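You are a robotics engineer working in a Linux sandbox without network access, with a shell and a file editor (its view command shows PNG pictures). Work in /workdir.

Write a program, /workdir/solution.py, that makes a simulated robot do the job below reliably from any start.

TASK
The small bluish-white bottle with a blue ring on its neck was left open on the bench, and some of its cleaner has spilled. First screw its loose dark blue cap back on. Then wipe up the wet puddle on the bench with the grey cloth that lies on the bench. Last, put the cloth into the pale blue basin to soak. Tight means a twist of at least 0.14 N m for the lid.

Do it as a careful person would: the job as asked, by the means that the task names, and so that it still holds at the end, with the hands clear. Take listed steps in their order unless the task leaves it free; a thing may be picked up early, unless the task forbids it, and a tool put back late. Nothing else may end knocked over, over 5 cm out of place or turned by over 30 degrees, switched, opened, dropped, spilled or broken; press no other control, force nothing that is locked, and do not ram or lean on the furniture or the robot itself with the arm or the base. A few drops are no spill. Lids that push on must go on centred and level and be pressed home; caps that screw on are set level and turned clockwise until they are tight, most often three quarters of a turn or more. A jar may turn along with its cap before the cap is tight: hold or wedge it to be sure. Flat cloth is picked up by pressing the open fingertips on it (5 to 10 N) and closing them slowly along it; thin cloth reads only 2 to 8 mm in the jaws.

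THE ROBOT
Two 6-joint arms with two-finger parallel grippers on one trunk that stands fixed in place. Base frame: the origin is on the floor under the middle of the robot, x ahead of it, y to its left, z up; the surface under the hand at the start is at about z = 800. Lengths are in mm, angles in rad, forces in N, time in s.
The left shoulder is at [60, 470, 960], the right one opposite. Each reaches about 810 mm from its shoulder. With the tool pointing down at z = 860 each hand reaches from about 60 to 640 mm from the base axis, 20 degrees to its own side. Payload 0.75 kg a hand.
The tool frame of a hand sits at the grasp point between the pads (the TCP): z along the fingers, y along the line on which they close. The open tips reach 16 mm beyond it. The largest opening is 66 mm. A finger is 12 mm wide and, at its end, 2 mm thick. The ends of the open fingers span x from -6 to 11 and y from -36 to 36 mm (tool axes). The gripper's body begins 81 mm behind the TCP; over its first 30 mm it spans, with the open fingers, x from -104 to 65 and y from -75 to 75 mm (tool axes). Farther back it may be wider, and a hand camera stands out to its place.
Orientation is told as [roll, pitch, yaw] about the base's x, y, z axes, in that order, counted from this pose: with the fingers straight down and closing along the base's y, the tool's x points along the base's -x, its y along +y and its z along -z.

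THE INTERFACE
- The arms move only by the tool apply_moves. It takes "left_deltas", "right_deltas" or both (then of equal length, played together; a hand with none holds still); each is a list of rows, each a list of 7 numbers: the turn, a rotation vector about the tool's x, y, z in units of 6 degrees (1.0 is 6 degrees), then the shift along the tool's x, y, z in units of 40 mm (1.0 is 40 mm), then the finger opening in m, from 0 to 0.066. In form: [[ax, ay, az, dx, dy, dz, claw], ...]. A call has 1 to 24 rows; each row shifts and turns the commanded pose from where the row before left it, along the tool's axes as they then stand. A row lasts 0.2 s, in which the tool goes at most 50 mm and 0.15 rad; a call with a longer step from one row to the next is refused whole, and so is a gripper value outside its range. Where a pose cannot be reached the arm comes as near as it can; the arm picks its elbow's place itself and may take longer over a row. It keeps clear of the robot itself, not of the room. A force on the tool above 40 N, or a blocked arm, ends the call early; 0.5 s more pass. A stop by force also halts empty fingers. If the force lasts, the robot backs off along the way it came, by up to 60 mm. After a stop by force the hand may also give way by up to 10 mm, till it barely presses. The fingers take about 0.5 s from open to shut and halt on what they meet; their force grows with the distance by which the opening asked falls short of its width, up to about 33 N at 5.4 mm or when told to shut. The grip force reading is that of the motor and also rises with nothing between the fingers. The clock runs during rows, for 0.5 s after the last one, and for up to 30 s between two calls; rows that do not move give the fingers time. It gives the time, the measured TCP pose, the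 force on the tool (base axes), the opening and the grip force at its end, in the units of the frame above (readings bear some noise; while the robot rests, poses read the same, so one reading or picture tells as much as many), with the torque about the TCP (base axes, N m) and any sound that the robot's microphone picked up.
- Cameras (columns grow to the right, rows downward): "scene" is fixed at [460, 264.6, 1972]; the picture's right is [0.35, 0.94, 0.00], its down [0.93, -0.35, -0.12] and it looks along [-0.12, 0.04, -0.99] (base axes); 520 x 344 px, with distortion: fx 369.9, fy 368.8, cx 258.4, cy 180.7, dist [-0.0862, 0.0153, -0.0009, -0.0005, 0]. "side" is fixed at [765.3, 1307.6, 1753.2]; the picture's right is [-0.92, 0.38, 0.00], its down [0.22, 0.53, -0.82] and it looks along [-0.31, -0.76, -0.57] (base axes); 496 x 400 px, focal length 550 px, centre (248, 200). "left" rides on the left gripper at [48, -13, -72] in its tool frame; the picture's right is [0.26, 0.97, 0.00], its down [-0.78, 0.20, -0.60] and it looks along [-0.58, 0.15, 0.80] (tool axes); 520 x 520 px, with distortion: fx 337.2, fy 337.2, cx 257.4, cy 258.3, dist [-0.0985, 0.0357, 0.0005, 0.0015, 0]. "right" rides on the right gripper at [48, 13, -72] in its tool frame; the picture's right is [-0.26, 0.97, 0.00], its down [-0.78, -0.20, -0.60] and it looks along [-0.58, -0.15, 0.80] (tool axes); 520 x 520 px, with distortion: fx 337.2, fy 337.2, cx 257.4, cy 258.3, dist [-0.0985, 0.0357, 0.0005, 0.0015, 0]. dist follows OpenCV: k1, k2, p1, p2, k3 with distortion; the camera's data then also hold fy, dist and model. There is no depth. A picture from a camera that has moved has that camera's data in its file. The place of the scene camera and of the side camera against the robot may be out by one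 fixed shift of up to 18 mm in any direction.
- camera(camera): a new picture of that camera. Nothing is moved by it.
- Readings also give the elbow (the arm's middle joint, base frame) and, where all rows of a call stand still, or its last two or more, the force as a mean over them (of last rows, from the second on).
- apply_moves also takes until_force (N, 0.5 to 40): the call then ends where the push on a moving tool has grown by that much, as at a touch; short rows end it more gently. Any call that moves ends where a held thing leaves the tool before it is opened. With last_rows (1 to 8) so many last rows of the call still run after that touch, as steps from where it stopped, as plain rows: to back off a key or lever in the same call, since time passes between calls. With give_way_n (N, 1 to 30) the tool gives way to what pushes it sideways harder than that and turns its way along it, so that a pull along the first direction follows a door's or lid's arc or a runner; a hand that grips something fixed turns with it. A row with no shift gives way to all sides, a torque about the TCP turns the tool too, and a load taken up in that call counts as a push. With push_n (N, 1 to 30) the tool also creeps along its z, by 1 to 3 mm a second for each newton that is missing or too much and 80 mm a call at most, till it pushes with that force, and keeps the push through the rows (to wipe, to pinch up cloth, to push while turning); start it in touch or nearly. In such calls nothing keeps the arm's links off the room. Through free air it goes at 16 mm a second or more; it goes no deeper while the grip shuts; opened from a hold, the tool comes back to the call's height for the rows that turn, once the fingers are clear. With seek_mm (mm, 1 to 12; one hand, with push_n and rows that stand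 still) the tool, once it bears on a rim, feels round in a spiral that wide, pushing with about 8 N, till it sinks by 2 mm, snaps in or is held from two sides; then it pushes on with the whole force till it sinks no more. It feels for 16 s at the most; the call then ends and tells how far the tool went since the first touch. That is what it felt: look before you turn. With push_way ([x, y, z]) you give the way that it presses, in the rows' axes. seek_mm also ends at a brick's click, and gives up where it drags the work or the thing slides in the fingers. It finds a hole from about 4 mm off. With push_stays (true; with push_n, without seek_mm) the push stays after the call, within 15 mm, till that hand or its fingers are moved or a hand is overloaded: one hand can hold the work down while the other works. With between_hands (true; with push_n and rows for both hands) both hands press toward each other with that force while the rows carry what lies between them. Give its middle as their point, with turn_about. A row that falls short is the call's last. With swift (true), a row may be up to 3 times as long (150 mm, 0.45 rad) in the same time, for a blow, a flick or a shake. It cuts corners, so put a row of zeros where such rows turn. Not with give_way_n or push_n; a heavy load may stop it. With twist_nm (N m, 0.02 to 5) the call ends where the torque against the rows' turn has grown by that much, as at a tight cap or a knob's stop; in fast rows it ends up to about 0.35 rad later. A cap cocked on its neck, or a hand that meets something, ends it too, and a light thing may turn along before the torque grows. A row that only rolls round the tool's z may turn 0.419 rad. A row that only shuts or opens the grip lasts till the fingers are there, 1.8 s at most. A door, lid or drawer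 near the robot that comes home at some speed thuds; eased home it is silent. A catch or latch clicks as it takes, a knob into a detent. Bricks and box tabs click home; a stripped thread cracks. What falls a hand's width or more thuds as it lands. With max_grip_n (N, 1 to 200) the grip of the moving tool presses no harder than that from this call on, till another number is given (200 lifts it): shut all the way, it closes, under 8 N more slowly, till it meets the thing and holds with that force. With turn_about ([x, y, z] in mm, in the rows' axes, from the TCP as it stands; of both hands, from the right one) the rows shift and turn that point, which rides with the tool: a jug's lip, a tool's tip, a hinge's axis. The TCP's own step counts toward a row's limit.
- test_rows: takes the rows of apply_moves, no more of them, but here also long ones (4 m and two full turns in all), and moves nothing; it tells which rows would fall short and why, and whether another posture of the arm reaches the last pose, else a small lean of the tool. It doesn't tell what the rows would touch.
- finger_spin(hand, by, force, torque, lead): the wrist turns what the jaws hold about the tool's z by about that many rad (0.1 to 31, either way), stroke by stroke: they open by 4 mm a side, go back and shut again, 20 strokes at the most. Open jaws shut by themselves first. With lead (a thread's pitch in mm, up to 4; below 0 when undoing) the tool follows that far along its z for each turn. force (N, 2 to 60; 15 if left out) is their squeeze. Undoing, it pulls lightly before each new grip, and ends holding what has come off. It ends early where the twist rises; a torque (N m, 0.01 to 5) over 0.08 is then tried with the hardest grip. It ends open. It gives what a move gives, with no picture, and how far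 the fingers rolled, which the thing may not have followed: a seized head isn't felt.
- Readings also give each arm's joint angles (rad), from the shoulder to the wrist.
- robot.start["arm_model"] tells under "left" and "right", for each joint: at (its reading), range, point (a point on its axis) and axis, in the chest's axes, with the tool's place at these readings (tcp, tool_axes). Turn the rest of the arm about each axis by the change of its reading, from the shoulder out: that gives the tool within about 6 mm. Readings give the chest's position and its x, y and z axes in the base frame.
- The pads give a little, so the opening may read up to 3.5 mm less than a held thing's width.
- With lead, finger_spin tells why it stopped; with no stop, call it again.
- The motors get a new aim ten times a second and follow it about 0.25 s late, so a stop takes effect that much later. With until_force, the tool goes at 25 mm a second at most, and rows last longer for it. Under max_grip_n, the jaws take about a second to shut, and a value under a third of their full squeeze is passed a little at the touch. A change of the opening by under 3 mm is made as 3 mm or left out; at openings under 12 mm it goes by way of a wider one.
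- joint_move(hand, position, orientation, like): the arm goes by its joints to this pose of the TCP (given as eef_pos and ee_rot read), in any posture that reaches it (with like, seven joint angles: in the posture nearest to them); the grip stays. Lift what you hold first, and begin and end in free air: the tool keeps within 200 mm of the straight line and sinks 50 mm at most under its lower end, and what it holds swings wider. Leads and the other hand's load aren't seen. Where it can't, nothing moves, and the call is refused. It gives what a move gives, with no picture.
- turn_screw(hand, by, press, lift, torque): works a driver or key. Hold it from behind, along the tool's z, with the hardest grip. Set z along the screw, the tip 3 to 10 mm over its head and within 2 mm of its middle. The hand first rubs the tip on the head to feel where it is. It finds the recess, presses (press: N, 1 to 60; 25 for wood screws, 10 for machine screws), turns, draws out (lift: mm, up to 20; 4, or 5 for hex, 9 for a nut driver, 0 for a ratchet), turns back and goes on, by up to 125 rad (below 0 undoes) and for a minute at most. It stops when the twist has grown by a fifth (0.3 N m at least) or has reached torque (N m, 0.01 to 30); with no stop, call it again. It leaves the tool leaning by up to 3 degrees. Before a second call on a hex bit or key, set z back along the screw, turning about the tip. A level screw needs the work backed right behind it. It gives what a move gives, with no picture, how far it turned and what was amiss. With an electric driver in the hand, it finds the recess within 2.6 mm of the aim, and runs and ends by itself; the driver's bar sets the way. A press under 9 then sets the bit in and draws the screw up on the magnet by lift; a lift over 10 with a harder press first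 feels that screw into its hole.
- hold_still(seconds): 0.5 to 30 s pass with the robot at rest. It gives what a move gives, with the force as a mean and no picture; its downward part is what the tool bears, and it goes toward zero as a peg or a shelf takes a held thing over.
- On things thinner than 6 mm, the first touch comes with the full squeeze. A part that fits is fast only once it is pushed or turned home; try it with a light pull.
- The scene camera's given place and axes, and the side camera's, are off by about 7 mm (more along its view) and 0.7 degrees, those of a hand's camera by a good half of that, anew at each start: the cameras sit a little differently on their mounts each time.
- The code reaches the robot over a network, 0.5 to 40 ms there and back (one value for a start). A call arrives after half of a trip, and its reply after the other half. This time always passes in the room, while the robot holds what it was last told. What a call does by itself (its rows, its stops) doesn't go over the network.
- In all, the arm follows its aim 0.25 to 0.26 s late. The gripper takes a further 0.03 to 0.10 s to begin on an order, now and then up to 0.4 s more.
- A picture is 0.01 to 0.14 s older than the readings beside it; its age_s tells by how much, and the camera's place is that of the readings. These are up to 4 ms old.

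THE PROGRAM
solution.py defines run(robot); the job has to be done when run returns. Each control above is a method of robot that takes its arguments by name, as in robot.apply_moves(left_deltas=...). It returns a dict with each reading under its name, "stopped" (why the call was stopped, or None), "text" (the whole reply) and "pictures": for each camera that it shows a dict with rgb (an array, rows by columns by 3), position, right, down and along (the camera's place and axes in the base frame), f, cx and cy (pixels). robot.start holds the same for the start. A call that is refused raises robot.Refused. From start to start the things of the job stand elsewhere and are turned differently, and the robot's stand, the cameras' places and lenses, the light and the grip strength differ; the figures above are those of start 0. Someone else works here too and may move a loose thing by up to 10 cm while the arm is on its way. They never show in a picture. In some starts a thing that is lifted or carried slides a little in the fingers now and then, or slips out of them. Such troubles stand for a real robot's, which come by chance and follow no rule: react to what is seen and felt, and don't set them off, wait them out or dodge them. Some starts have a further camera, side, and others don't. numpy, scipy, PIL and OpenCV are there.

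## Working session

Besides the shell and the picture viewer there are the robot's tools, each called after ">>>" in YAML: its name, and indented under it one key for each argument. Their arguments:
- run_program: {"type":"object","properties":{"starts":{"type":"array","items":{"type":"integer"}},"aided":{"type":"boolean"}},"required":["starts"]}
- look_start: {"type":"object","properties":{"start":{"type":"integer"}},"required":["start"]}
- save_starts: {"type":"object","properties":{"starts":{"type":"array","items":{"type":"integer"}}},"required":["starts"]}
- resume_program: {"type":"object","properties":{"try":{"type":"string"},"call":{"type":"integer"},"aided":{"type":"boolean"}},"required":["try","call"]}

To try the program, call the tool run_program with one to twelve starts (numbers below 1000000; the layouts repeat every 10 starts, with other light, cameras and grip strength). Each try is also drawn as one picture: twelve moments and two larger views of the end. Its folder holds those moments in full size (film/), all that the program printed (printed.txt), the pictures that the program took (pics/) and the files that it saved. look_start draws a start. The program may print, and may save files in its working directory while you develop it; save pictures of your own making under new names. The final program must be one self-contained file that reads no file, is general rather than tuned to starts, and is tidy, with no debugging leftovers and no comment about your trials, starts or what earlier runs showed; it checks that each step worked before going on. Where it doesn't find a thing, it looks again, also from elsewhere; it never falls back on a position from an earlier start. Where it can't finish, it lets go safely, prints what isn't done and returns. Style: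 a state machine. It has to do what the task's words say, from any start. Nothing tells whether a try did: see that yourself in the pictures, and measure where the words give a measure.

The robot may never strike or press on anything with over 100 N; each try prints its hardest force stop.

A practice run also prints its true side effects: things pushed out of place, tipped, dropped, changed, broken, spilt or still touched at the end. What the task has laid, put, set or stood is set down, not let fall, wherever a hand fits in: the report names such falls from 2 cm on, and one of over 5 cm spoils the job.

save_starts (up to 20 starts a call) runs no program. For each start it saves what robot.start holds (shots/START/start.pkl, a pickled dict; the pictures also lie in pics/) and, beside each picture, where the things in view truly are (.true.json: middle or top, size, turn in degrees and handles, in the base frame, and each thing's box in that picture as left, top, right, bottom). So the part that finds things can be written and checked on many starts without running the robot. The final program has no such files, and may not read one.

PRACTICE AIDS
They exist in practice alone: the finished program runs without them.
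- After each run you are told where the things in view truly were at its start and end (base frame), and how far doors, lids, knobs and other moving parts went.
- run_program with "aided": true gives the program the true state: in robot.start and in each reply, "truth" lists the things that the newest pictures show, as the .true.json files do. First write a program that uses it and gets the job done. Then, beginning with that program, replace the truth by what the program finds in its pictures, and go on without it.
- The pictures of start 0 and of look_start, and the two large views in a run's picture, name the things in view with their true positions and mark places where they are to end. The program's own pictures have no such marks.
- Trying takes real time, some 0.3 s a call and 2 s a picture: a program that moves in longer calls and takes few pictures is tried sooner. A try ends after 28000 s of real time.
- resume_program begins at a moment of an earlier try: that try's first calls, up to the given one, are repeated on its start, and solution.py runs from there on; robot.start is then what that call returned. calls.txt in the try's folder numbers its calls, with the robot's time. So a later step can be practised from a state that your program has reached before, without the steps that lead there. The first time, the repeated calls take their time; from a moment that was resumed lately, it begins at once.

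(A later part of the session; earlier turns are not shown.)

View /workdir/runs/017_start7/film.png

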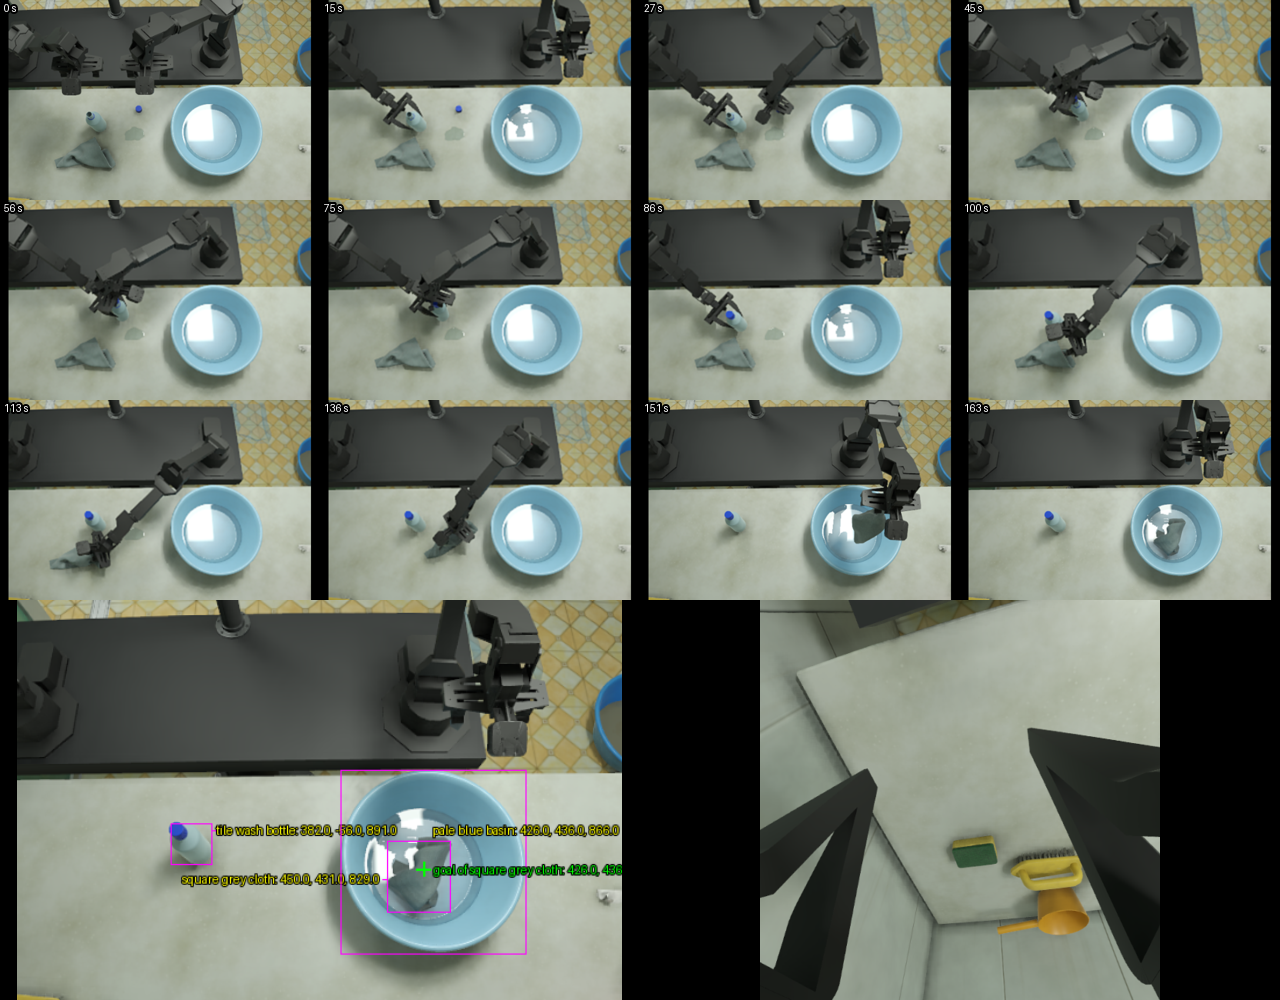

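```bash
cd /workdir && ls runs/017_start7 runs/017_start7/film && cat runs/017_start7/printed.txt && cat my/c4.py my/r.py my/c2.py
```

```text
runs/017_start7:
calls.txt
film
film.png
log.pkl
pics
printed.txt
solution.py

runs/017_start7/film:
00_0s.png
01_15s.png
02_27s.png
03_45s.png
04_56s.png
05_75s.png
06_86s.png
07_100s.png
08_113s.png
09_136s.png
10_151s.png
11_163s.png
== prepare t=0.0 call=0
== survey t=4.2 call=4
  seen basin [427.4 429. ] bottle [375.  -62.5] cap [303.3 111.2] cloth [ 510.8 -101. ] puddle [417.1  92.2]
== hold_bottle t=4.2 call=5
  [8] find_bottle (array([399.1, -70. , 954.9]), array([ 0.9, -0.4]), {'ring': 1.0, 'body': 0.97, 'all': 0.97})
  [11] find_bottle (array([396.5, -67.8, 956.4]), array([0.5, 0.1]), {'ring': 1.0, 'body': 0.96, 'all': 0.97})
  [13] find_bottle (array([395. , -66.2, 956.9]), array([ 0.2, -0.1]), {'ring': 0.97, 'body': 0.91, 'all': 0.92})
  true ([383.0, -54.0, 891.0], 0, -22.0) ([310.0, 120.0, 814.0], 0, -90.0) ([519.0, -93.0, 818.0], None, None)
== pick_cap t=17.4 call=16
  [18] find_bottle (array([379.9, -49.1, 950.7]), array([4.9, 0.5]), {'ring': 0.99, 'body': 0.88, 'mouth': 0.98, 'all': 0.91})
  [19] find_cap (array([310.6, 124.5, 810. ]), array([-6.5,  1.4]), {'body': 0.99, 'all': 0.99})
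  [22] find_cap (array([309.9, 122.1, 813.9]), array([-0.2,  1. ]), {'body': 0.95, 'all': 0.95})
  [24] find_cap (array([309.5, 123.6, 815.7]), array([-0.6,  0.8]), {'body': 0.95, 'all': 0.95})
  true ([384.0, -54.0, 891.0], 0, -22.0) ([310.0, 121.0, 1035.0], 2, -87.0) ([519.0, -93.0, 818.0], None, None)
== seat_cap t=35.5 call=32
== slide_bottle t=35.5 call=32 [340.  50. 800.]
  true ([334.0, 43.0, 892.0], 0, -22.0) ([310.0, 121.0, 1037.0], 2, -87.0) ([519.0, -93.0, 818.0], None, None)
  [36] in hand [2.2 0.1 6.7] [ 3.2 -0.9] 26.4  [36] find_bottle (array([333.9,  47.5, 957.6]), array([-1.1,  1.8]), {'ring': 0.99, 'body': 0.81, 'mouth': 0.89, 'all': 0.87})
  off [11.  15.7 60.3] sup 0.87 true [10.  16.  60.2] 0 1
  [38] in hand [2.2 0.  6.7] [ 3.1 -0.9] 26.4  off [ 0.9 -1.  34. ] sup 0.86 true [ 0.  -1.  33.2] 0 1
  [40] in hand [2.2 0.  6.7] [ 3.1 -0.9] 26.4  off [-0.3 -1.  16.2] sup 0.84 true [-1.  -1.  15.2] 0 1
  [42] in hand [2.2 0.1 6.8] [ 3.4 -1.1] 26.4  off [-0.5 -1.2  2.2] sup 0.79 true [-1.  -1.   0.2] 0 1
  [44] in hand [2.2 0.  6.7] [ 3.4 -0.8] 26.4  off [-1.6 -0.3 18.8] sup 0.83 true [-2.   0.  17.2] 0 1
  [46] in hand [2.2 0.1 6.8] [ 3.2 -0.8] 26.4  off [ 0.3 -2.2 11.5] sup 0.81 true [ 0.  -1.  10.2] 0 1
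  [48] in hand [2.2 0.1 6.8] [ 3.3 -0.9] 26.4  off [-0.1 -0.5  1.5] sup 0.79 true [0.  0.  0.2] 0 1
  [50] in hand [2.2 0.  6.7] [ 3.3 -0.9] 26.4  off [-1.1  0.8 20.7] sup 0.85 true [-1.   1.  19.2] 0 1
  [52] in hand [2.2 0.  6.7] [ 3.4 -0.8] 26.4  off [ 1.2 -1.1 10.3] sup 0.86 true [ 1.  -1.   9.2] 0 1
  [54] in hand [2.2 0.  6.7] [ 3.5 -0.8] 26.4  off [ 0.6 -0.3  9.1] sup 0.88 true [0.  0.  8.2] 0 1
  true ([333.0, 46.0, 892.0], 0, -22.0) ([333.0, 46.0, 976.0], 0, 17.0) ([519.0, -93.0, 818.0], None, None)
== tighten t=60.2 call=56
  [59] twist 0.022 j6 1.48 z 985.4 
  [60] twist 0.093 j6 -0.91 z 983.0 
  [61] twist -0.236 j6 -2.49 z 981.0 stopped in row 17 (left hand): the torque grew by the amount
  [62] twist 0.381 j6 -2.50 z 981.1 
  [65] find_cap (array([334.1,  52.1, 975.1]), array([-2.8, -1.3]), {'body': 0.95, 'all': 0.95})
  turned 4.777
  true ([334.0, 46.0, 892.0], 0, -23.0) ([334.0, 46.0, 973.0], 0, 106.0) ([519.0, -93.0, 818.0], None, None)
== release_bottle t=82.5 call=68
== slide_bottle t=82.5 call=68 [379.5 -52.2 800. ]
  true ([382.0, -57.0, 892.0], 1, -22.0) ([383.0, -57.0, 973.0], 1, 107.0) ([519.0, -93.0, 818.0], None, None)
  true ([382.0, -56.0, 891.0], 0, -22.0) None ([519.0, -93.0, 818.0], None, None)
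== survey t=95.2 call=75
  seen basin [438.1 442.4] bottle [385.6 -54.1] cap [309.5 123.6]* cloth [521.8 -89.6] puddle [427.7 105.6] [15.1 14.5] [ 6.2 12.3]
== pick_cloth t=95.2 call=76
  [87] cloth [ 507.2   -7.9 1042.7] 15.5
  true ([382.0, -56.0, 891.0], 0, -22.0) ([382.0, -56.0, 972.0], 0, 107.0) ([506.0, -47.0, 1010.0], None, None)
== wipe t=117.2 call=87
  [88] cloth [ 463.5   68.9 1026.5] 14.7
  [91] cloth [466.4  68.3 834.2] 14.7
  [98] cloth [ 400.4  132.7 1045.7] 14.6
  true ([382.0, -56.0, 891.0], 0, -22.0) ([382.0, -56.0, 972.0], 0, 107.0) ([409.0, 107.0, 1003.0], None, None)
== inspect t=147.2 call=98
  [100] cloth [ 432.2  445.6 1176.5] 14.0
  seen basin [435.7 441.3] bottle [385.6 -54.1] cap [309.5 123.6]* cloth [521.8 -89.6] puddle [427.7 105.6] [15.1 14.5] [ 6.2 12.3]
  true ([382.0, -56.0, 891.0], 0, -22.0) None ([448.0, 434.0, 1130.0], None, None)
== soak t=151.4 call=101
  [103] cloth [440.1 442.4 870.6] 12.9
  seen basin [438.1 442.4] bottle [385.6 -54.1] cap [309.5 123.6]* cloth [448.5 440.9] puddle [427.7 105.6] [15.1 14.5] [ 6.2 12.3]
  true ([382.0, -56.0, 891.0], 0, -22.0) None ([450.0, 431.0, 829.0], None, None)
The job is done.
exec(open('/workdir/my/off.py').read())
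ims=[]
for s in sys.argv[1:]:
    L=load(s); V=views(L,'scene')
    for v in (V[0],V[-1]):
        o=Overview(v); im=o.layer(v.rgb)[10:170,120:280]
        w,b=o.wetness(); w=w[10:170,120:280]
        ims.append(cv2.resize(im[...,::-1].astype(np.uint8),None,fx=1.6,fy=1.6))
        ims.append(cv2.resize(cv2.cvtColor(np.clip(128+w*3000,0,255).astype(np.uint8),cv2.COLOR_GRAY2BGR),None,fx=1.6,fy=1.6))
sheet(ims,4)
ims=[]
for s in sys.argv[1:]:
    L=load(s); v=views(L,'left')[-1]; o=Overview(v); c=o.cloth()
    T={t['name'].split()[-1]:t for t in v.e['reading'].get('truth',[])}
    print(s,v.i,None if c is None else (c.mean(0),len(c)),T['cloth']['centre'])
    v.last=[] if c is None else [(v.pixels(c[::5]),'')]
    ims.append(draw(v))
sheet(ims,3,'/workdir/my/b.png')
exec(open('/workdir/my/off.py').read())
L=load(sys.argv[1]); lo,hi=int(sys.argv[2]),int(sys.argv[3]); h=sys.argv[4] if len(sys.argv)>4 else 'left'
for i in range(lo,min(hi,len(L))+1):
    e=L[i-1]; r=e['reading']; T={t['name'].split()[-1]:t for t in r.get('truth',[])}
    a={k:(len(v) if 'deltas' in k else v) for k,v in e['args'].items() if k not in('like','orientation','position')}
    g=lambda n: (T[n]['centre'],T[n].get('tilt'),T[n].get('yaw')) if n in T else None
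    print(i,e['control'][:5],a,'t',r['t'],r[h+'_eef_pos'],'F',r[h+'_ft_force'],'op',r[h+'_opening'],'| B',g('bottle'),'C',g('lid'),(r['stopped'] or '')[:70])
exec(open('/workdir/my/off.py').read())
ims=[]
for a in sys.argv[1:]:
    run,cam,idx=a.split(':'); L=load(run)
    for v in views(L,cam):
        if v.i in map(int,idx.split(',')): ims.append(draw(v))
sheet(ims,min(3,len(ims)))
```

>>> run_program:
  starts: [10,11,12,13,14,15,17,18,19,20,26,28]
  aided: true

```text
start 10: the program ran to its end; ended at 155 s after 97 calls; force stops 0; side effects: none; picture: runs/018_start10/film.png
truly, at the start (base frame, mm): tile wash bottle middle [286.0, 29.0, 891.0], turned -147.0 degrees; square grey cloth middle [519.0, -43.0, 818.0], its own corners [[547.0, 30.0, 803.0], [478.0, -51.0, 803.0], [532.0, -193.0, 803.0], [433.0, -22.0, 804.0]], 33% lying open; pale blue basin middle [469.0, 518.0, 866.0], turned -18.0 degrees; lid middle [310.0, 170.0, 814.0], turned -90.0 degrees
truly, at the end (base frame, mm): tile wash bottle middle [289.0, 30.0, 891.0], turned -148.0 degrees; square grey cloth middle [474.0, 527.0, 830.0], its own corners [[416.0, 514.0, 807.0], [452.0, 504.0, 817.0], [478.0, 490.0, 807.0], [400.0, 478.0, 821.0]], 20% lying open; pale blue basin middle [469.0, 518.0, 866.0], turned -18.0 degrees
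truly, parts that move: spray bottle trigger turns from 0 (shut) to 20 (open) degrees: -0 at the start, -0 to -0 on the way, -0 at the end
 find_bottle (array([292.2,  33.9, 953.4]), array([-0.8,  0.4]), {'ring': 0.98, 'body': 0.82, 'mouth': 0.82, 'all': 0.85})
  off [-12.1  21.7  65.9] sup 0.85 true [-14.   21.   64.2] 0 2
  [38] in hand [1.8 0.2 5.7] [1.7 0.1] 26.7  off [-3.1 -1.6 37.5] sup 0.89 true [-3.  -1.  35.2] 0 1
  [40] in hand [1.8 0.2 5.7] [1.7 0.1] 26.7  off [ 0.8 -1.6 15.3] sup 0.84 true [ 1.  -1.  14.2] 0 1
  [42] in hand [1.8 0.2 5.7] [ 1.7 -0.2] 26.7  off [ 0.3 -0.4  4.3] sup 0.85 true [1.  0.  3.2] 0 1
  true ([289.0, 30.0, 892.0], 0, -148.0) ([289.0, 29.0, 976.0], 0, 9.0) ([519.0, -43.0, 818.0], None, None)
== tighten t=51.6 call=44
  [47] twist 0.082 j6 1.49 z 980.7 
  [48] twist 0.075 j6 -0.90 z 978.7 
  [49] twist -0.100 j6 -2.44 z 977.6 stopped in row 16 (left hand): the torque grew by the amount
  [50] twist 0.410 j6 -2.45 z 977.6 
  [53] find_cap (array([294.9,  35.9, 971.7]), array([-3.5, -0.4]), {'body': 0.92, 'all': 0.92})
  turned 4.741
  true ([289.0, 30.0, 892.0], 0, -148.0) ([289.0, 30.0, 973.0], 0, 99.0) ([519.0, -43.0, 818.0], None, None)
== release_bottle t=74.8 call=56
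== slide_bottle t=74.8 call=56 [289.7  33.5 800. ]
  true ([289.0, 30.0, 892.0], 0, -148.0) ([289.0, 30.0, 973.0], 0, 99.0) ([519.0, -43.0, 818.0], None, None)
  true ([289.0, 30.0, 891.0], 0, -148.0) None ([519.0, -43.0, 818.0], None, None)
== survey t=83.8 call=61
  seen basin [469.6 524.9] bottle [288.3  40. ] cap [313.1 175.5]* cloth [516.9 -28.5] puddle [418.8 159.7] [-21.   12.8] [-7.5  7.3]
== pick_cloth t=83.8 call=62
  [74] cloth [ 488.     5.4 1047.7] 18.3
  true ([289.0, 30.0, 891.0], 0, -148.0) ([289.0, 30.0, 972.0], 0, 99.0) ([496.0, -15.0, 1021.0], None, None)
== wipe t=105.6 call=74
  [75] cloth [ 454.7  122.9 1032.7] 18.1
  [78] cloth [456.4 130.1 832.7] 17.8
  [85] cloth [ 389.3  182.5 1041.7] 17.8
  true ([289.0, 30.0, 891.0], 0, -148.0) ([289.0, 30.0, 972.0], 0, 99.0) ([389.0, 168.0, 1006.0], None, None)
== inspect t=137.3 call=85
  [87] cloth [ 466.2  522.9 1170.2] 16.9
  seen basin [464.9 527.6] bottle [288.3  40. ] cap [313.1 175.5]* cloth [516.9 -28.5] puddle [418.8 159.7] [-21.   12.8] [-7.5  7.3]
  true ([289.0, 30.0, 891.0], 0, -148.0) None ([473.0, 519.0, 1131.0], None, None)
== soak t=141.6 call=88
  [91] cloth [464.5 527.5 862.3] 16.9
  seen basin [469.6 525. ] bottle [288.3  40. ] cap [313.1 175.5]* cloth [459.  521.9] puddle [418.8 159.7] [-21.   12.8] [-7.5  7.3]
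  true ([289.0, 30.0, 891.0], 0, -148.0) None ([474.0, 527.0, 830.0], None, None)
The job is done.

start 11: the program ran to its end; ended at 171 s after 112 calls; force stops 0; side effects: none; picture: runs/018_start11/film.png
truly, at the start (base frame, mm): tile wash bottle middle [297.0, 35.0, 891.0], turned -106.0 degrees; square grey cloth middle [519.0, -93.0, 818.0], its own corners [[547.0, -20.0, 803.0], [478.0, -101.0, 803.0], [532.0, -242.0, 803.0], [433.0, -72.0, 804.0]], 33% lying open; pale blue basin middle [479.0, 462.0, 866.0], turned -11.0 degrees; lid middle [310.0, 120.0, 814.0], turned -90.0 degrees
truly, at the end (base frame, mm): tile wash bottle middle [283.0, 25.0, 891.0], turned -106.0 degrees; square grey cloth middle [484.0, 442.0, 827.0], its own corners [[394.0, 426.0, 807.0], [483.0, 398.0, 822.0], [469.0, 390.0, 807.0], [410.0, 407.0, 827.0]], 24% lying open; pale blue basin middle [479.0, 462.0, 866.0], turned -11.0 degrees
truly, parts that move: green bench drawer slides from 0 (shut) to 330 (open) mm: 0 at the start, 0 to 0 on the way, 0 at the end; spray bottle trigger turns from 0 (shut) to 20 (open) degrees: -0 at the start, -0 to -0 on the way, -0 at the end
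6 -0.3] 26.1  off [-0.9 -0.7  4.4] sup 0.90 true [-1.   0.   1.2] 0 2
  [51] in hand [0.5 0.4 3.3] [3.1 1.1] 26.1  off [-0.9 -0.6  1.9] sup 0.90 true [-1.   0.  -0.8] 0 2
  [53] in hand [0.5 0.4 3.3] [3.  1.2] 26.1  off [-1.4  0.9 17. ] sup 0.92 true [-1.   1.  15.2] 0 2
  [55] in hand [1.  0.1 2.6] [ 4.9 -0.5] 26.1  off [ 1.6 -2.3 13.8] sup 0.90 true [ 1.  -1.  10.2] 0 2
  [57] in hand [0.4 0.5 3.4] [2.8 1.2] 26.1  off [0.4 0.2 6.2] sup 0.94 true [0.  1.  4.2] 0 2
  true ([275.0, 34.0, 892.0], 0, -107.0) ([275.0, 34.0, 976.0], 0, 13.0) ([519.0, -93.0, 818.0], None, None)
== tighten t=68.4 call=59
  [62] twist 0.089 j6 1.54 z 976.3 
  [63] twist 0.089 j6 -0.86 z 974.5 
  [64] twist -0.246 j6 -2.38 z 973.3 stopped in row 16 (left hand): the torque grew by the amount
  [65] twist 0.340 j6 -2.39 z 973.3 
  [68] find_cap (array([274.9,  24. , 971.2]), array([-3.2, -0.4]), {'body': 0.97, 'all': 0.97})
  turned 4.726
  true ([276.0, 34.0, 891.0], 0, -108.0) ([276.0, 34.0, 972.0], 0, 102.0) ([519.0, -93.0, 818.0], None, None)
== release_bottle t=91.9 call=71
== slide_bottle t=91.9 call=71 [280.4  13.7 800. ]
  true ([283.0, 26.0, 891.0], 0, -108.0) ([283.0, 26.0, 972.0], 0, 103.0) ([519.0, -93.0, 818.0], None, None)
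  true ([283.0, 25.0, 891.0], 0, -106.0) None ([519.0, -93.0, 818.0], None, None)
== survey t=102.4 call=78
  seen basin [488.  453.2] bottle [289.2  11.9] cap [307.4 110.9]* cloth [ 525.3 -100.9] puddle [427.3  88.8] [ 22.2 -14.5] [ 16.3 -11.7]
== pick_cloth t=102.4 call=79
  [90] cloth [ 480.9  -47.7 1040.2] 17.6
  true ([283.0, 25.0, 891.0], 0, -106.0) ([283.0, 25.0, 972.0], 0, 105.0) ([490.0, -61.0, 1009.0], None, None)
== wipe t=123.5 call=90
  [92] cloth [ 463.9   55.4 1032.9] 17.6
  [94] cloth [463.   52.8 828.7] 17.6
  [101] cloth [ 395.1  117.1 1048.2] 17.2
  true ([283.0, 25.0, 891.0], 0, -106.0) ([283.0, 25.0, 972.0], 0, 105.0) ([392.0, 109.0, 1015.0], None, None)
== inspect t=154.3 call=101
  [103] cloth [ 482.8  455.5 1177.4] 16.8
  seen basin [487.3 450.8] bottle [289.2  11.9] cap [307.4 110.9]* cloth [ 525.3 -100.9] puddle [427.3  88.8] [ 22.2 -14.5] [ 16.3 -11.7]
  true ([283.0, 25.0, 891.0], 0, -106.0) None ([487.0, 443.0, 1139.0], None, None)
== soak t=158.5 call=104
  [106] cloth [489. 452. 869.] 16.8
  seen basin [488.  453.1] bottle [289.2  11.9] cap [307.4 110.9]* cloth [475.2 430.3] puddle [427.3  88.8] [ 22.2 -14.5] [ 16.3 -11.7]
  true ([283.0, 25.0, 891.0], 0, -106.0) None ([484.0, 442.0, 827.0], None, None)
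The job is done.

start 12: the program ran to its end; ended at 157 s after 105 calls; force stops 0; side effects: none; picture: runs/018_start12/film.png
truly, at the start (base frame, mm): tile wash bottle middle [300.0, 9.0, 891.0], turned -25.0 degrees; square grey cloth middle [519.0, -93.0, 818.0], its own corners [[547.0, -20.0, 803.0], [478.0, -101.0, 803.0], [532.0, -242.0, 803.0], [433.0, -72.0, 804.0]], 33% lying open; pale blue basin middle [441.0, 473.0, 866.0], turned -114.0 degrees; lid middle [310.0, 120.0, 814.0], turned -90.0 degrees
truly, at the end (base frame, mm): tile wash bottle middle [296.0, 5.0, 891.0], turned -23.0 degrees; square grey cloth middle [444.0, 454.0, 828.0], its own corners [[351.0, 445.0, 807.0], [446.0, 412.0, 829.0], [435.0, 392.0, 807.0], [389.0, 417.0, 812.0]], 23% lying open; pale blue basin middle [441.0, 473.0, 866.0], turned -114.0 degrees
truly, parts that move: spray bottle trigger turns from 0 (shut) to 20 (open) degrees: -0 at the start, -0 to -0 on the way, -0 at the end
0.4 5.5] [2.2 0.8] 26.5  off [-0.6 -2.1  5.9] sup 0.85 true [-1.  -2.   5.2] 0 1
  [44] in hand [1.1 0.4 5.5] [2.  0.8] 26.5  off [-1.2 -1.3  1.7] sup 0.86 true [-2.  -1.   0.2] 0 1
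  [46] in hand [1.1 0.4 5.5] [2. 1.] 26.5  off [-1.6  0.2 20.4] sup 0.84 true [-2.   1.  19.2] 0 1
  [48] in hand [1.1 0.4 5.5] [2.2 0.9] 26.5  off [ 0.2 -2.1 13.3] sup 0.87 true [-1.  -2.  11.2] 0 1
  [50] in hand [1.1 0.4 5.4] [2.2 0.9] 26.5  off [-0.4  0.1  6.5] sup 0.83 true [-1.   0.   5.2] 0 1
  true ([286.0, 32.0, 892.0], 0, -25.0) ([285.0, 32.0, 976.0], 0, 18.0) ([519.0, -93.0, 818.0], None, None)
== tighten t=55.0 call=52
  [55] twist 0.047 j6 1.55 z 978.2 
  [56] twist 0.095 j6 -0.84 z 975.9 
  [57] twist -0.323 j6 -2.32 z 975.0 stopped in row 16 (left hand): the torque grew by the amount
  [58] twist 0.324 j6 -2.33 z 975.0 
  [61] find_cap (array([285.6,  23.8, 970.4]), array([-3.8, -1. ]), {'body': 0.95, 'all': 0.95})
  turned 4.670999999999999
  true ([287.0, 32.0, 892.0], 0, -25.0) ([287.0, 32.0, 973.0], 0, 107.0) ([519.0, -93.0, 818.0], None, None)
== release_bottle t=77.2 call=64
== slide_bottle t=77.2 call=64 [294.2  -5.7 800. ]
  true ([296.0, 5.0, 892.0], 0, -25.0) ([296.0, 4.0, 973.0], 0, 108.0) ([519.0, -93.0, 818.0], None, None)
  true ([296.0, 5.0, 891.0], 0, -23.0) None ([519.0, -93.0, 818.0], None, None)
== survey t=88.0 call=71
  seen basin [439.6 461.7] bottle [300.8  -4.6] cap [308.1 114. ]* cloth [518.8 -96.2] puddle [424.4  95.8] [ 24.3 -17.1] [ 12.3 -17. ]
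== pick_cloth t=88.0 call=72
  [83] cloth [ 479.5  -44.5 1050.7] 19.0
  true ([296.0, 5.0, 891.0], 0, -23.0) ([296.0, 5.0, 972.0], 0, 110.0) ([488.0, -60.0, 1019.0], None, None)
== wipe t=109.1 call=83
  [84] cloth [ 456.1   59.6 1032.3] 18.7
  [87] cloth [457.   59.  830.6] 18.7
  [94] cloth [ 396.5  121.3 1047.8] 18.7
  true ([296.0, 5.0, 891.0], 0, -23.0) ([296.0, 5.0, 972.0], 0, 110.0) ([393.0, 112.0, 1014.0], None, None)
== inspect t=140.4 call=94
  [96] cloth [ 434.3  464.3 1178.5] 17.7
  seen basin [440.7 463.5] bottle [300.8  -4.6] cap [308.1 114. ]* cloth [518.8 -96.2] puddle [424.4  95.8] [ 24.3 -17.1] [ 12.3 -17. ]
  true ([296.0, 5.0, 891.0], 0, -23.0) None ([438.0, 450.0, 1140.0], None, None)
== soak t=144.6 call=97
  [99] cloth [442.1 465.6 868.8] 17.7
  seen basin [439.7 461.6] bottle [300.8  -4.6] cap [308.1 114. ]* cloth [432.6 451. ] puddle [424.4  95.8] [ 24.3 -17.1] [ 12.3 -17. ]
  true ([296.0, 5.0, 891.0], 0, -23.0) None ([444.0, 454.0, 828.0], None, None)
The job is done.

start 13: the simulator could not run this start; take another

start 14: the program ran to its end; ended at 75 s after 52 calls; force stops 0; side effects: none; picture: runs/018_start14/film.png
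truly, at the start (base frame, mm): tile wash bottle middle [289.0, 17.0, 891.0], turned 124.0 degrees; square grey cloth middle [569.0, -93.0, 818.0], its own corners [[597.0, -20.0, 803.0], [528.0, -101.0, 803.0], [582.0, -242.0, 803.0], [483.0, -72.0, 804.0]], 33% lying open; pale blue basin middle [424.0, 459.0, 866.0], turned -99.0 degrees; lid middle [360.0, 120.0, 814.0], turned -90.0 degrees
truly, at the end (base frame, mm): tile wash bottle middle [289.0, 17.0, 891.0], turned 124.0 degrees; square grey cloth middle [569.0, -93.0, 818.0], its own corners [[597.0, -20.0, 803.0], [528.0, -101.0, 803.0], [582.0, -242.0, 803.0], [483.0, -72.0, 804.0]], 33% lying open; pale blue basin middle [424.0, 459.0, 866.0], turned -99.0 degrees
truly, parts that move: yellow bench drawer slides from 0 (shut) to 330 (open) mm: 0 at the start, 0 to 0 on the way, 0 at the end; green bench drawer slides from 0 (shut) to 330 (open) mm: 0 at the start, 0 to 0 on the way, 0 at the end
 and 0.0 rad)"]
  true ([289.0, 17.0, 891.0], 0, 124.0) None ([569.0, -93.0, 818.0], None, None)
== survey t=14.8 call=12
  seen basin [418.1 466.1] bottle [280.  20.] cap [353.  125.1] cloth [561.5 -89. ] puddle [466.1 106.6]
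== hold_bottle t=14.8 call=13
  [16] find_bottle None
  true ([289.0, 17.0, 891.0], 0, 124.0) ([360.0, 120.0, 814.0], 0, -90.0) ([569.0, -93.0, 818.0], None, None)
hold_bottle: the bottle is not where it was seen
== recover t=19.8 call=16
  [19] apply_moves: ["right hand out of reach, approached as far as the arm can: row 2 (row 2: the arm can't take that pose from this posture; short by 20.0 mm and 0.0 rad)"]
  true ([289.0, 17.0, 891.0], 0, 124.0) None ([569.0, -93.0, 818.0], None, None)
== survey t=26.8 call=20
  seen basin [418.  466.1] bottle [280.  20.] cap [352.9 125. ] cloth [561.5 -89.1] puddle [466.2 106.4]
== hold_bottle t=26.8 call=21
  [24] find_bottle None
  true ([289.0, 17.0, 891.0], 0, 124.0) ([360.0, 120.0, 814.0], 0, -90.0) ([569.0, -93.0, 818.0], None, None)
hold_bottle: the bottle is not where it was seen
== recover t=31.8 call=24
  true ([289.0, 17.0, 891.0], 0, 124.0) None ([569.0, -93.0, 818.0], None, None)
== survey t=39.1 call=28
  seen basin [418.  466.2] bottle [280.  20.] cap [353.  125.1] cloth [561.7 -89.2] puddle [466.  106.9]
== hold_bottle t=39.1 call=29
  [32] find_bottle None
  true ([289.0, 17.0, 891.0], 0, 124.0) ([360.0, 120.0, 814.0], 0, -90.0) ([569.0, -93.0, 818.0], None, None)
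hold_bottle: the bottle is not where it was seen
== recover t=44.2 call=32
  true ([289.0, 17.0, 891.0], 0, 124.0) None ([569.0, -93.0, 818.0], None, None)
== survey t=50.9 call=36
  seen basin [418.  466.2] bottle [280.  20.] cap [353.  125.1] cloth [561.6 -89.3] puddle [466.2 106.5]
== hold_bottle t=50.9 call=37
  [40] find_bottle None
  true ([289.0, 17.0, 891.0], 0, 124.0) ([360.0, 120.0, 814.0], 0, -90.0) ([569.0, -93.0, 818.0], None, None)
hold_bottle: the bottle is not where it was seen
== recover t=55.9 call=40
  true ([289.0, 17.0, 891.0], 0, 124.0) None ([569.0, -93.0, 818.0], None, None)
== survey t=62.8 call=44
  seen basin [418.  466.3] bottle [280.  20.] cap [353.1 125. ] cloth [561.7 -89.6] puddle [466.2 106.5]
== hold_bottle t=62.8 call=45
  [48] find_bottle None
  true ([289.0, 17.0, 891.0], 0, 124.0) ([360.0, 120.0, 814.0], 0, -90.0) ([569.0, -93.0, 818.0], None, None)
hold_bottle: the bottle is not where it was seen
Not done: screwing the cap on, wiping up the puddle, putting the cloth in the basin.

start 15: the program ran to its end; ended at 147 s after 97 calls; force stops 0; side effects: none; picture: runs/018_start15/film.png
truly, at the start (base frame, mm): tile wash bottle middle [314.0, 76.0, 891.0], turned 118.0 degrees; square grey cloth middle [519.0, -43.0, 818.0], its own corners [[547.0, 30.0, 803.0], [478.0, -51.0, 803.0], [532.0, -192.0, 803.0], [433.0, -22.0, 804.0]], 33% lying open; pale blue basin middle [511.0, 402.0, 866.0], turned -91.0 degrees; lid middle [310.0, 170.0, 814.0], turned -90.0 degrees
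truly, at the end (base frame, mm): tile wash bottle middle [294.0, 60.0, 891.0], turned 117.0 degrees; square grey cloth middle [523.0, 393.0, 829.0], its own corners [[442.0, 398.0, 807.0], [503.0, 359.0, 823.0], [524.0, 330.0, 807.0], [451.0, 365.0, 819.0]], 21% lying open; pale blue basin middle [511.0, 402.0, 866.0], turned -91.0 degrees; lid middle [294.0, 60.0, 973.0], turned 115.0 degrees
truly, parts that move: green bench drawer slides from 0 (shut) to 330 (open) mm: 0 at the start, 0 to 0 on the way, 0 at the end; yellow bench drawer slides from 0 (shut) to 330 (open) mm: 0 at the start, 0 to 0 on the way, 0 at the end; spray bottle trigger turns from 0 (shut) to 20 (open) degrees: -0 at the start, -0 to -0 on the way, -0 at the end; blue bench drawer slides from 0 (shut) to 330 (open) mm: 0 at the start, 0 to 0 on the way, 0 at the end
.1  0.8] 26.1  off [ 1.5 -0.3 36.6] sup 0.86 true [ 1.   0.  36.2] 0 1
  [37] in hand [-0.1  0.3  8.9] [-0.4  0.9] 26.1  off [-0.  -2.3 20.8] sup 0.89 true [ 0.  -2.  20.2] 0 1
  [39] in hand [0.5 0.1 8.1] [ 2.2 -0.1] 26.1  off [-1.4 -0.7  8.7] sup 0.82 true [-2.   0.   7.2] 0 0
  [41] in hand [0.6 0.1 8.1] [ 2.2 -0. ] 26.1  off [0.2 0.1 7.2] sup 0.86 true [0.  1.  5.2] 0 0
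  true ([316.0, 75.0, 892.0], 0, 119.0) ([316.0, 75.0, 975.0], 0, 26.0) ([519.0, -43.0, 818.0], None, None)
== tighten t=46.6 call=43
  [46] twist 0.050 j6 1.50 z 983.6 
  [47] twist 0.028 j6 -0.90 z 981.8 
  [48] twist -0.248 j6 -2.33 z 980.9 stopped in row 15 (left hand): the torque grew by the amount
  [49] twist 0.256 j6 -2.35 z 980.9 
  [50] twist 0.333 j6 -2.39 z 980.9 
  [53] find_cap (array([320.6,  81.4, 972.6]), array([-3.8, -0.6]), {'body': 0.92, 'all': 0.92})
  turned 4.678
  true ([316.0, 75.0, 892.0], 0, 120.0) ([316.0, 75.0, 973.0], 0, 117.0) ([519.0, -43.0, 818.0], None, None)
== release_bottle t=69.0 call=56
== slide_bottle t=69.0 call=56 [296.2  67.3 800. ]
  true ([295.0, 60.0, 891.0], 0, 119.0) ([295.0, 60.0, 973.0], 0, 117.0) ([519.0, -43.0, 818.0], None, None)
  true ([294.0, 60.0, 891.0], 0, 117.0) ([294.0, 60.0, 973.0], 0, 115.0) ([519.0, -43.0, 818.0], None, None)
== survey t=80.0 call=63
  seen basin [509.7 402. ] bottle [298.4  63.9] cap [311.9 176.3]* cloth [516.  -40.4] puddle [424.8 152.6] [17.7 12.4] [14.  15.4]
== pick_cloth t=80.0 call=64
  [75] cloth [ 487.5   -2.  1042.7] 15.9
  true ([294.0, 60.0, 891.0], 0, 117.0) ([294.0, 60.0, 973.0], 0, 115.0) ([496.0, -24.0, 1012.0], None, None)
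== wipe t=100.6 call=75
  [76] cloth [ 460.5  118.1 1029.3] 15.0
  [79] cloth [462.  122.8 838.4] 14.8
  [86] cloth [ 397.4  172.6 1044.9] 15.0
  true ([294.0, 60.0, 891.0], 0, 117.0) ([294.0, 60.0, 973.0], 0, 115.0) ([397.0, 156.0, 1006.0], None, None)
== inspect t=130.5 call=86
  [88] cloth [ 508.6  401.3 1169.2] 14.0
  seen basin [511.6 401.7] bottle [298.4  63.9] cap [311.9 176.3]* cloth [516.  -40.4] puddle [424.8 152.6] [17.7 12.4] [14.  15.4]
  true ([294.0, 60.0, 891.0], 0, 117.0) ([294.0, 60.0, 973.0], 0, 115.0) ([523.0, 394.0, 1130.0], None, None)
== soak t=134.2 call=89
  [91] cloth [513.  402.5 862.1] 14.0
  seen basin [509.8 401.9] bottle [298.4  63.9] cap [311.9 176.3]* cloth [522.2 403.8] puddle [424.8 152.6] [17.7 12.4] [14.  15.4]
  true ([294.0, 60.0, 891.0], 0, 117.0) ([294.0, 60.0, 973.0], 0, 115.0) ([523.0, 393.0, 829.0], None, None)
The job is done.

start 17: the program ran to its end; ended at 163 s after 107 calls; force stops 0; side effects: none; picture: runs/018_start17/film.png
truly, at the start (base frame, mm): tile wash bottle middle [381.0, -53.0, 891.0], turned -21.0 degrees; square grey cloth middle [519.0, -93.0, 818.0], its own corners [[547.0, -20.0, 803.0], [478.0, -101.0, 803.0], [532.0, -243.0, 803.0], [433.0, -72.0, 804.0]], 33% lying open; pale blue basin middle [426.0, 436.0, 866.0], turned -175.0 degrees; lid middle [310.0, 120.0, 814.0], turned -90.0 degrees
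truly, at the end (base frame, mm): tile wash bottle middle [383.0, -55.0, 891.0], turned -22.0 degrees; square grey cloth middle [445.0, 440.0, 828.0], its own corners [[384.0, 443.0, 807.0], [457.0, 393.0, 808.0], [467.0, 426.0, 806.0], [404.0, 391.0, 807.0]], 23% lying open; pale blue basin middle [426.0, 436.0, 866.0], turned -175.0 degrees
truly, parts that move: spray bottle trigger turns from 0 (shut) to 20 (open) degrees: -0 at the start, -0 to -0 on the way, -0 at the end
4 -1.2] 26.4  off [ 0.4 -2.5 14. ] sup 0.80 true [ 0.  -2.  12.2] 0 1
  [45] in hand [ 0.1 -0.   6.3] [ 3.6 -1.3] 26.4  off [-0.1  0.8 -4.6] sup 0.77 true [ 0.   1.  -6.8] 0 3
  [47] in hand [ 0.1 -0.   6.2] [ 3.2 -1. ] 26.4  off [-0.2  0.8 24.5] sup 0.85 true [-1.   1.  23.2] 0 2
  [49] in hand [ 0.1 -0.   6.2] [ 3.6 -1.2] 26.4  off [ 2.1 -0.4  6.8] sup 0.80 true [1.  0.  5.2] 0 1
  [51] in hand [ 0.  -0.   6.3] [ 3.3 -1.1] 26.4  off [0.3 0.1 6.3] sup 0.81 true [-1.   1.   4.2] 0 1
  true ([338.0, 42.0, 892.0], 0, -23.0) ([337.0, 42.0, 976.0], 1, 18.0) ([519.0, -93.0, 818.0], None, None)
== tighten t=57.2 call=53
  [56] twist 0.010 j6 1.50 z 984.8 
  [57] twist 0.097 j6 -0.90 z 982.8 
  [58] twist -0.323 j6 -2.47 z 981.0 stopped in row 17 (left hand): the torque grew by the amount
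  [59] twist 0.345 j6 -2.48 z 981.0 
  [62] find_cap (array([337.7,  48.4, 975.4]), array([-3.7, -1.7]), {'body': 0.93, 'all': 0.93})
  turned 4.773
  true ([338.0, 42.0, 892.0], 1, -23.0) ([337.0, 42.0, 973.0], 1, 108.0) ([519.0, -93.0, 818.0], None, None)
== release_bottle t=80.4 call=65
== slide_bottle t=80.4 call=65 [382.5 -52.2 800. ]
  true ([383.0, -55.0, 891.0], 0, -22.0) ([383.0, -55.0, 973.0], 0, 108.0) ([519.0, -93.0, 818.0], None, None)
  true ([383.0, -55.0, 891.0], 0, -22.0) None ([519.0, -93.0, 818.0], None, None)
== survey t=92.9 call=72
  seen basin [425.3 439.1] bottle [387.3 -51.7] cap [309.7 124.1]* cloth [519.1 -77.9] puddle [424.9 107.2] [16.9 21.5] [12.7 20. ]
== pick_cloth t=92.9 call=73
  [84] cloth [ 505.9   -7.6 1044.6] 14.8
  true ([383.0, -55.0, 891.0], 0, -22.0) ([383.0, -55.0, 973.0], 0, 108.0) ([504.0, -49.0, 1010.0], None, None)
== wipe t=115.2 call=84
  [86] cloth [ 459.4   68.7 1023.1] 12.8
  [89] cloth [462.1  71.4 841.1] 12.8
  [96] cloth [ 395.7  134.4 1049.3] 12.8
  true ([383.0, -55.0, 891.0], 0, -22.0) ([383.0, -55.0, 973.0], 0, 108.0) ([407.0, 109.0, 1003.0], None, None)
== inspect t=147.2 call=96
  [98] cloth [ 422.9  438.7 1168.9] 12.0
  seen basin [426.3 441.5] bottle [387.3 -51.7] cap [309.7 124.1]* cloth [519.1 -77.9] puddle [424.9 107.2] [16.9 21.5] [12.7 20. ]
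  true ([383.0, -55.0, 891.0], 0, -22.0) None ([440.0, 432.0, 1118.0], None, None)
== soak t=151.2 call=99
  [101] cloth [432.9 443.  868.1] 12.0
  seen basin [425.3 439.2] bottle [387.3 -51.7] cap [309.7 124.1]* cloth [424.4 467.4] puddle [424.9 107.2] [16.9 21.5] [12.7 20. ]
  true ([383.0, -55.0, 891.0], 0, -22.0) None ([445.0, 440.0, 828.0], None, None)
The job is done.

start 18: the program ran to its end; ended at 79 s after 56 calls; force stops 0; side effects: none; picture: runs/018_start18/film.png
truly, at the start (base frame, mm): tile wash bottle middle [322.0, -5.0, 891.0], turned -12.0 degrees; square grey cloth middle [519.0, -93.0, 818.0], its own corners [[547.0, -20.0, 803.0], [478.0, -101.0, 803.0], [532.0, -242.0, 803.0], [433.0, -72.0, 804.0]], 33% lying open; pale blue basin middle [406.0, 482.0, 866.0], turned 8.0 degrees; lid middle [310.0, 120.0, 814.0], turned -90.0 degrees
truly, at the end (base frame, mm): tile wash bottle middle [322.0, -5.0, 891.0], turned -12.0 degrees; square grey cloth middle [519.0, -93.0, 818.0], its own corners [[547.0, -20.0, 803.0], [478.0, -101.0, 803.0], [532.0, -242.0, 803.0], [433.0, -72.0, 804.0]], 33% lying open; pale blue basin middle [406.0, 482.0, 866.0], turned 8.0 degrees
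None, None)
== survey t=28.3 call=21
  seen basin [399.  476.6] bottle [320.   -2.5] cap [306.7 122.1] cloth [509.7 -84.7] puddle [418.9 101. ]
== hold_bottle t=28.3 call=22
  [25] find_bottle None
  true ([322.0, -5.0, 891.0], 0, -12.0) ([310.0, 120.0, 814.0], 0, -90.0) ([519.0, -93.0, 818.0], None, None)
hold_bottle: the bottle is not where it was seen
== recover t=33.4 call=25
  true ([322.0, -5.0, 891.0], 0, -12.0) None ([519.0, -93.0, 818.0], None, None)
== survey t=40.1 call=29
  seen basin [399.  476.6] bottle [320.   -2.5] cap [306.6 122. ] cloth [509.7 -85.1] puddle [418.9 100.9]
== hold_bottle t=40.1 call=30
  [33] find_bottle None
  true ([322.0, -5.0, 891.0], 0, -12.0) ([310.0, 120.0, 814.0], 0, -90.0) ([519.0, -93.0, 818.0], None, None)
hold_bottle: the bottle is not where it was seen
== recover t=45.2 call=33
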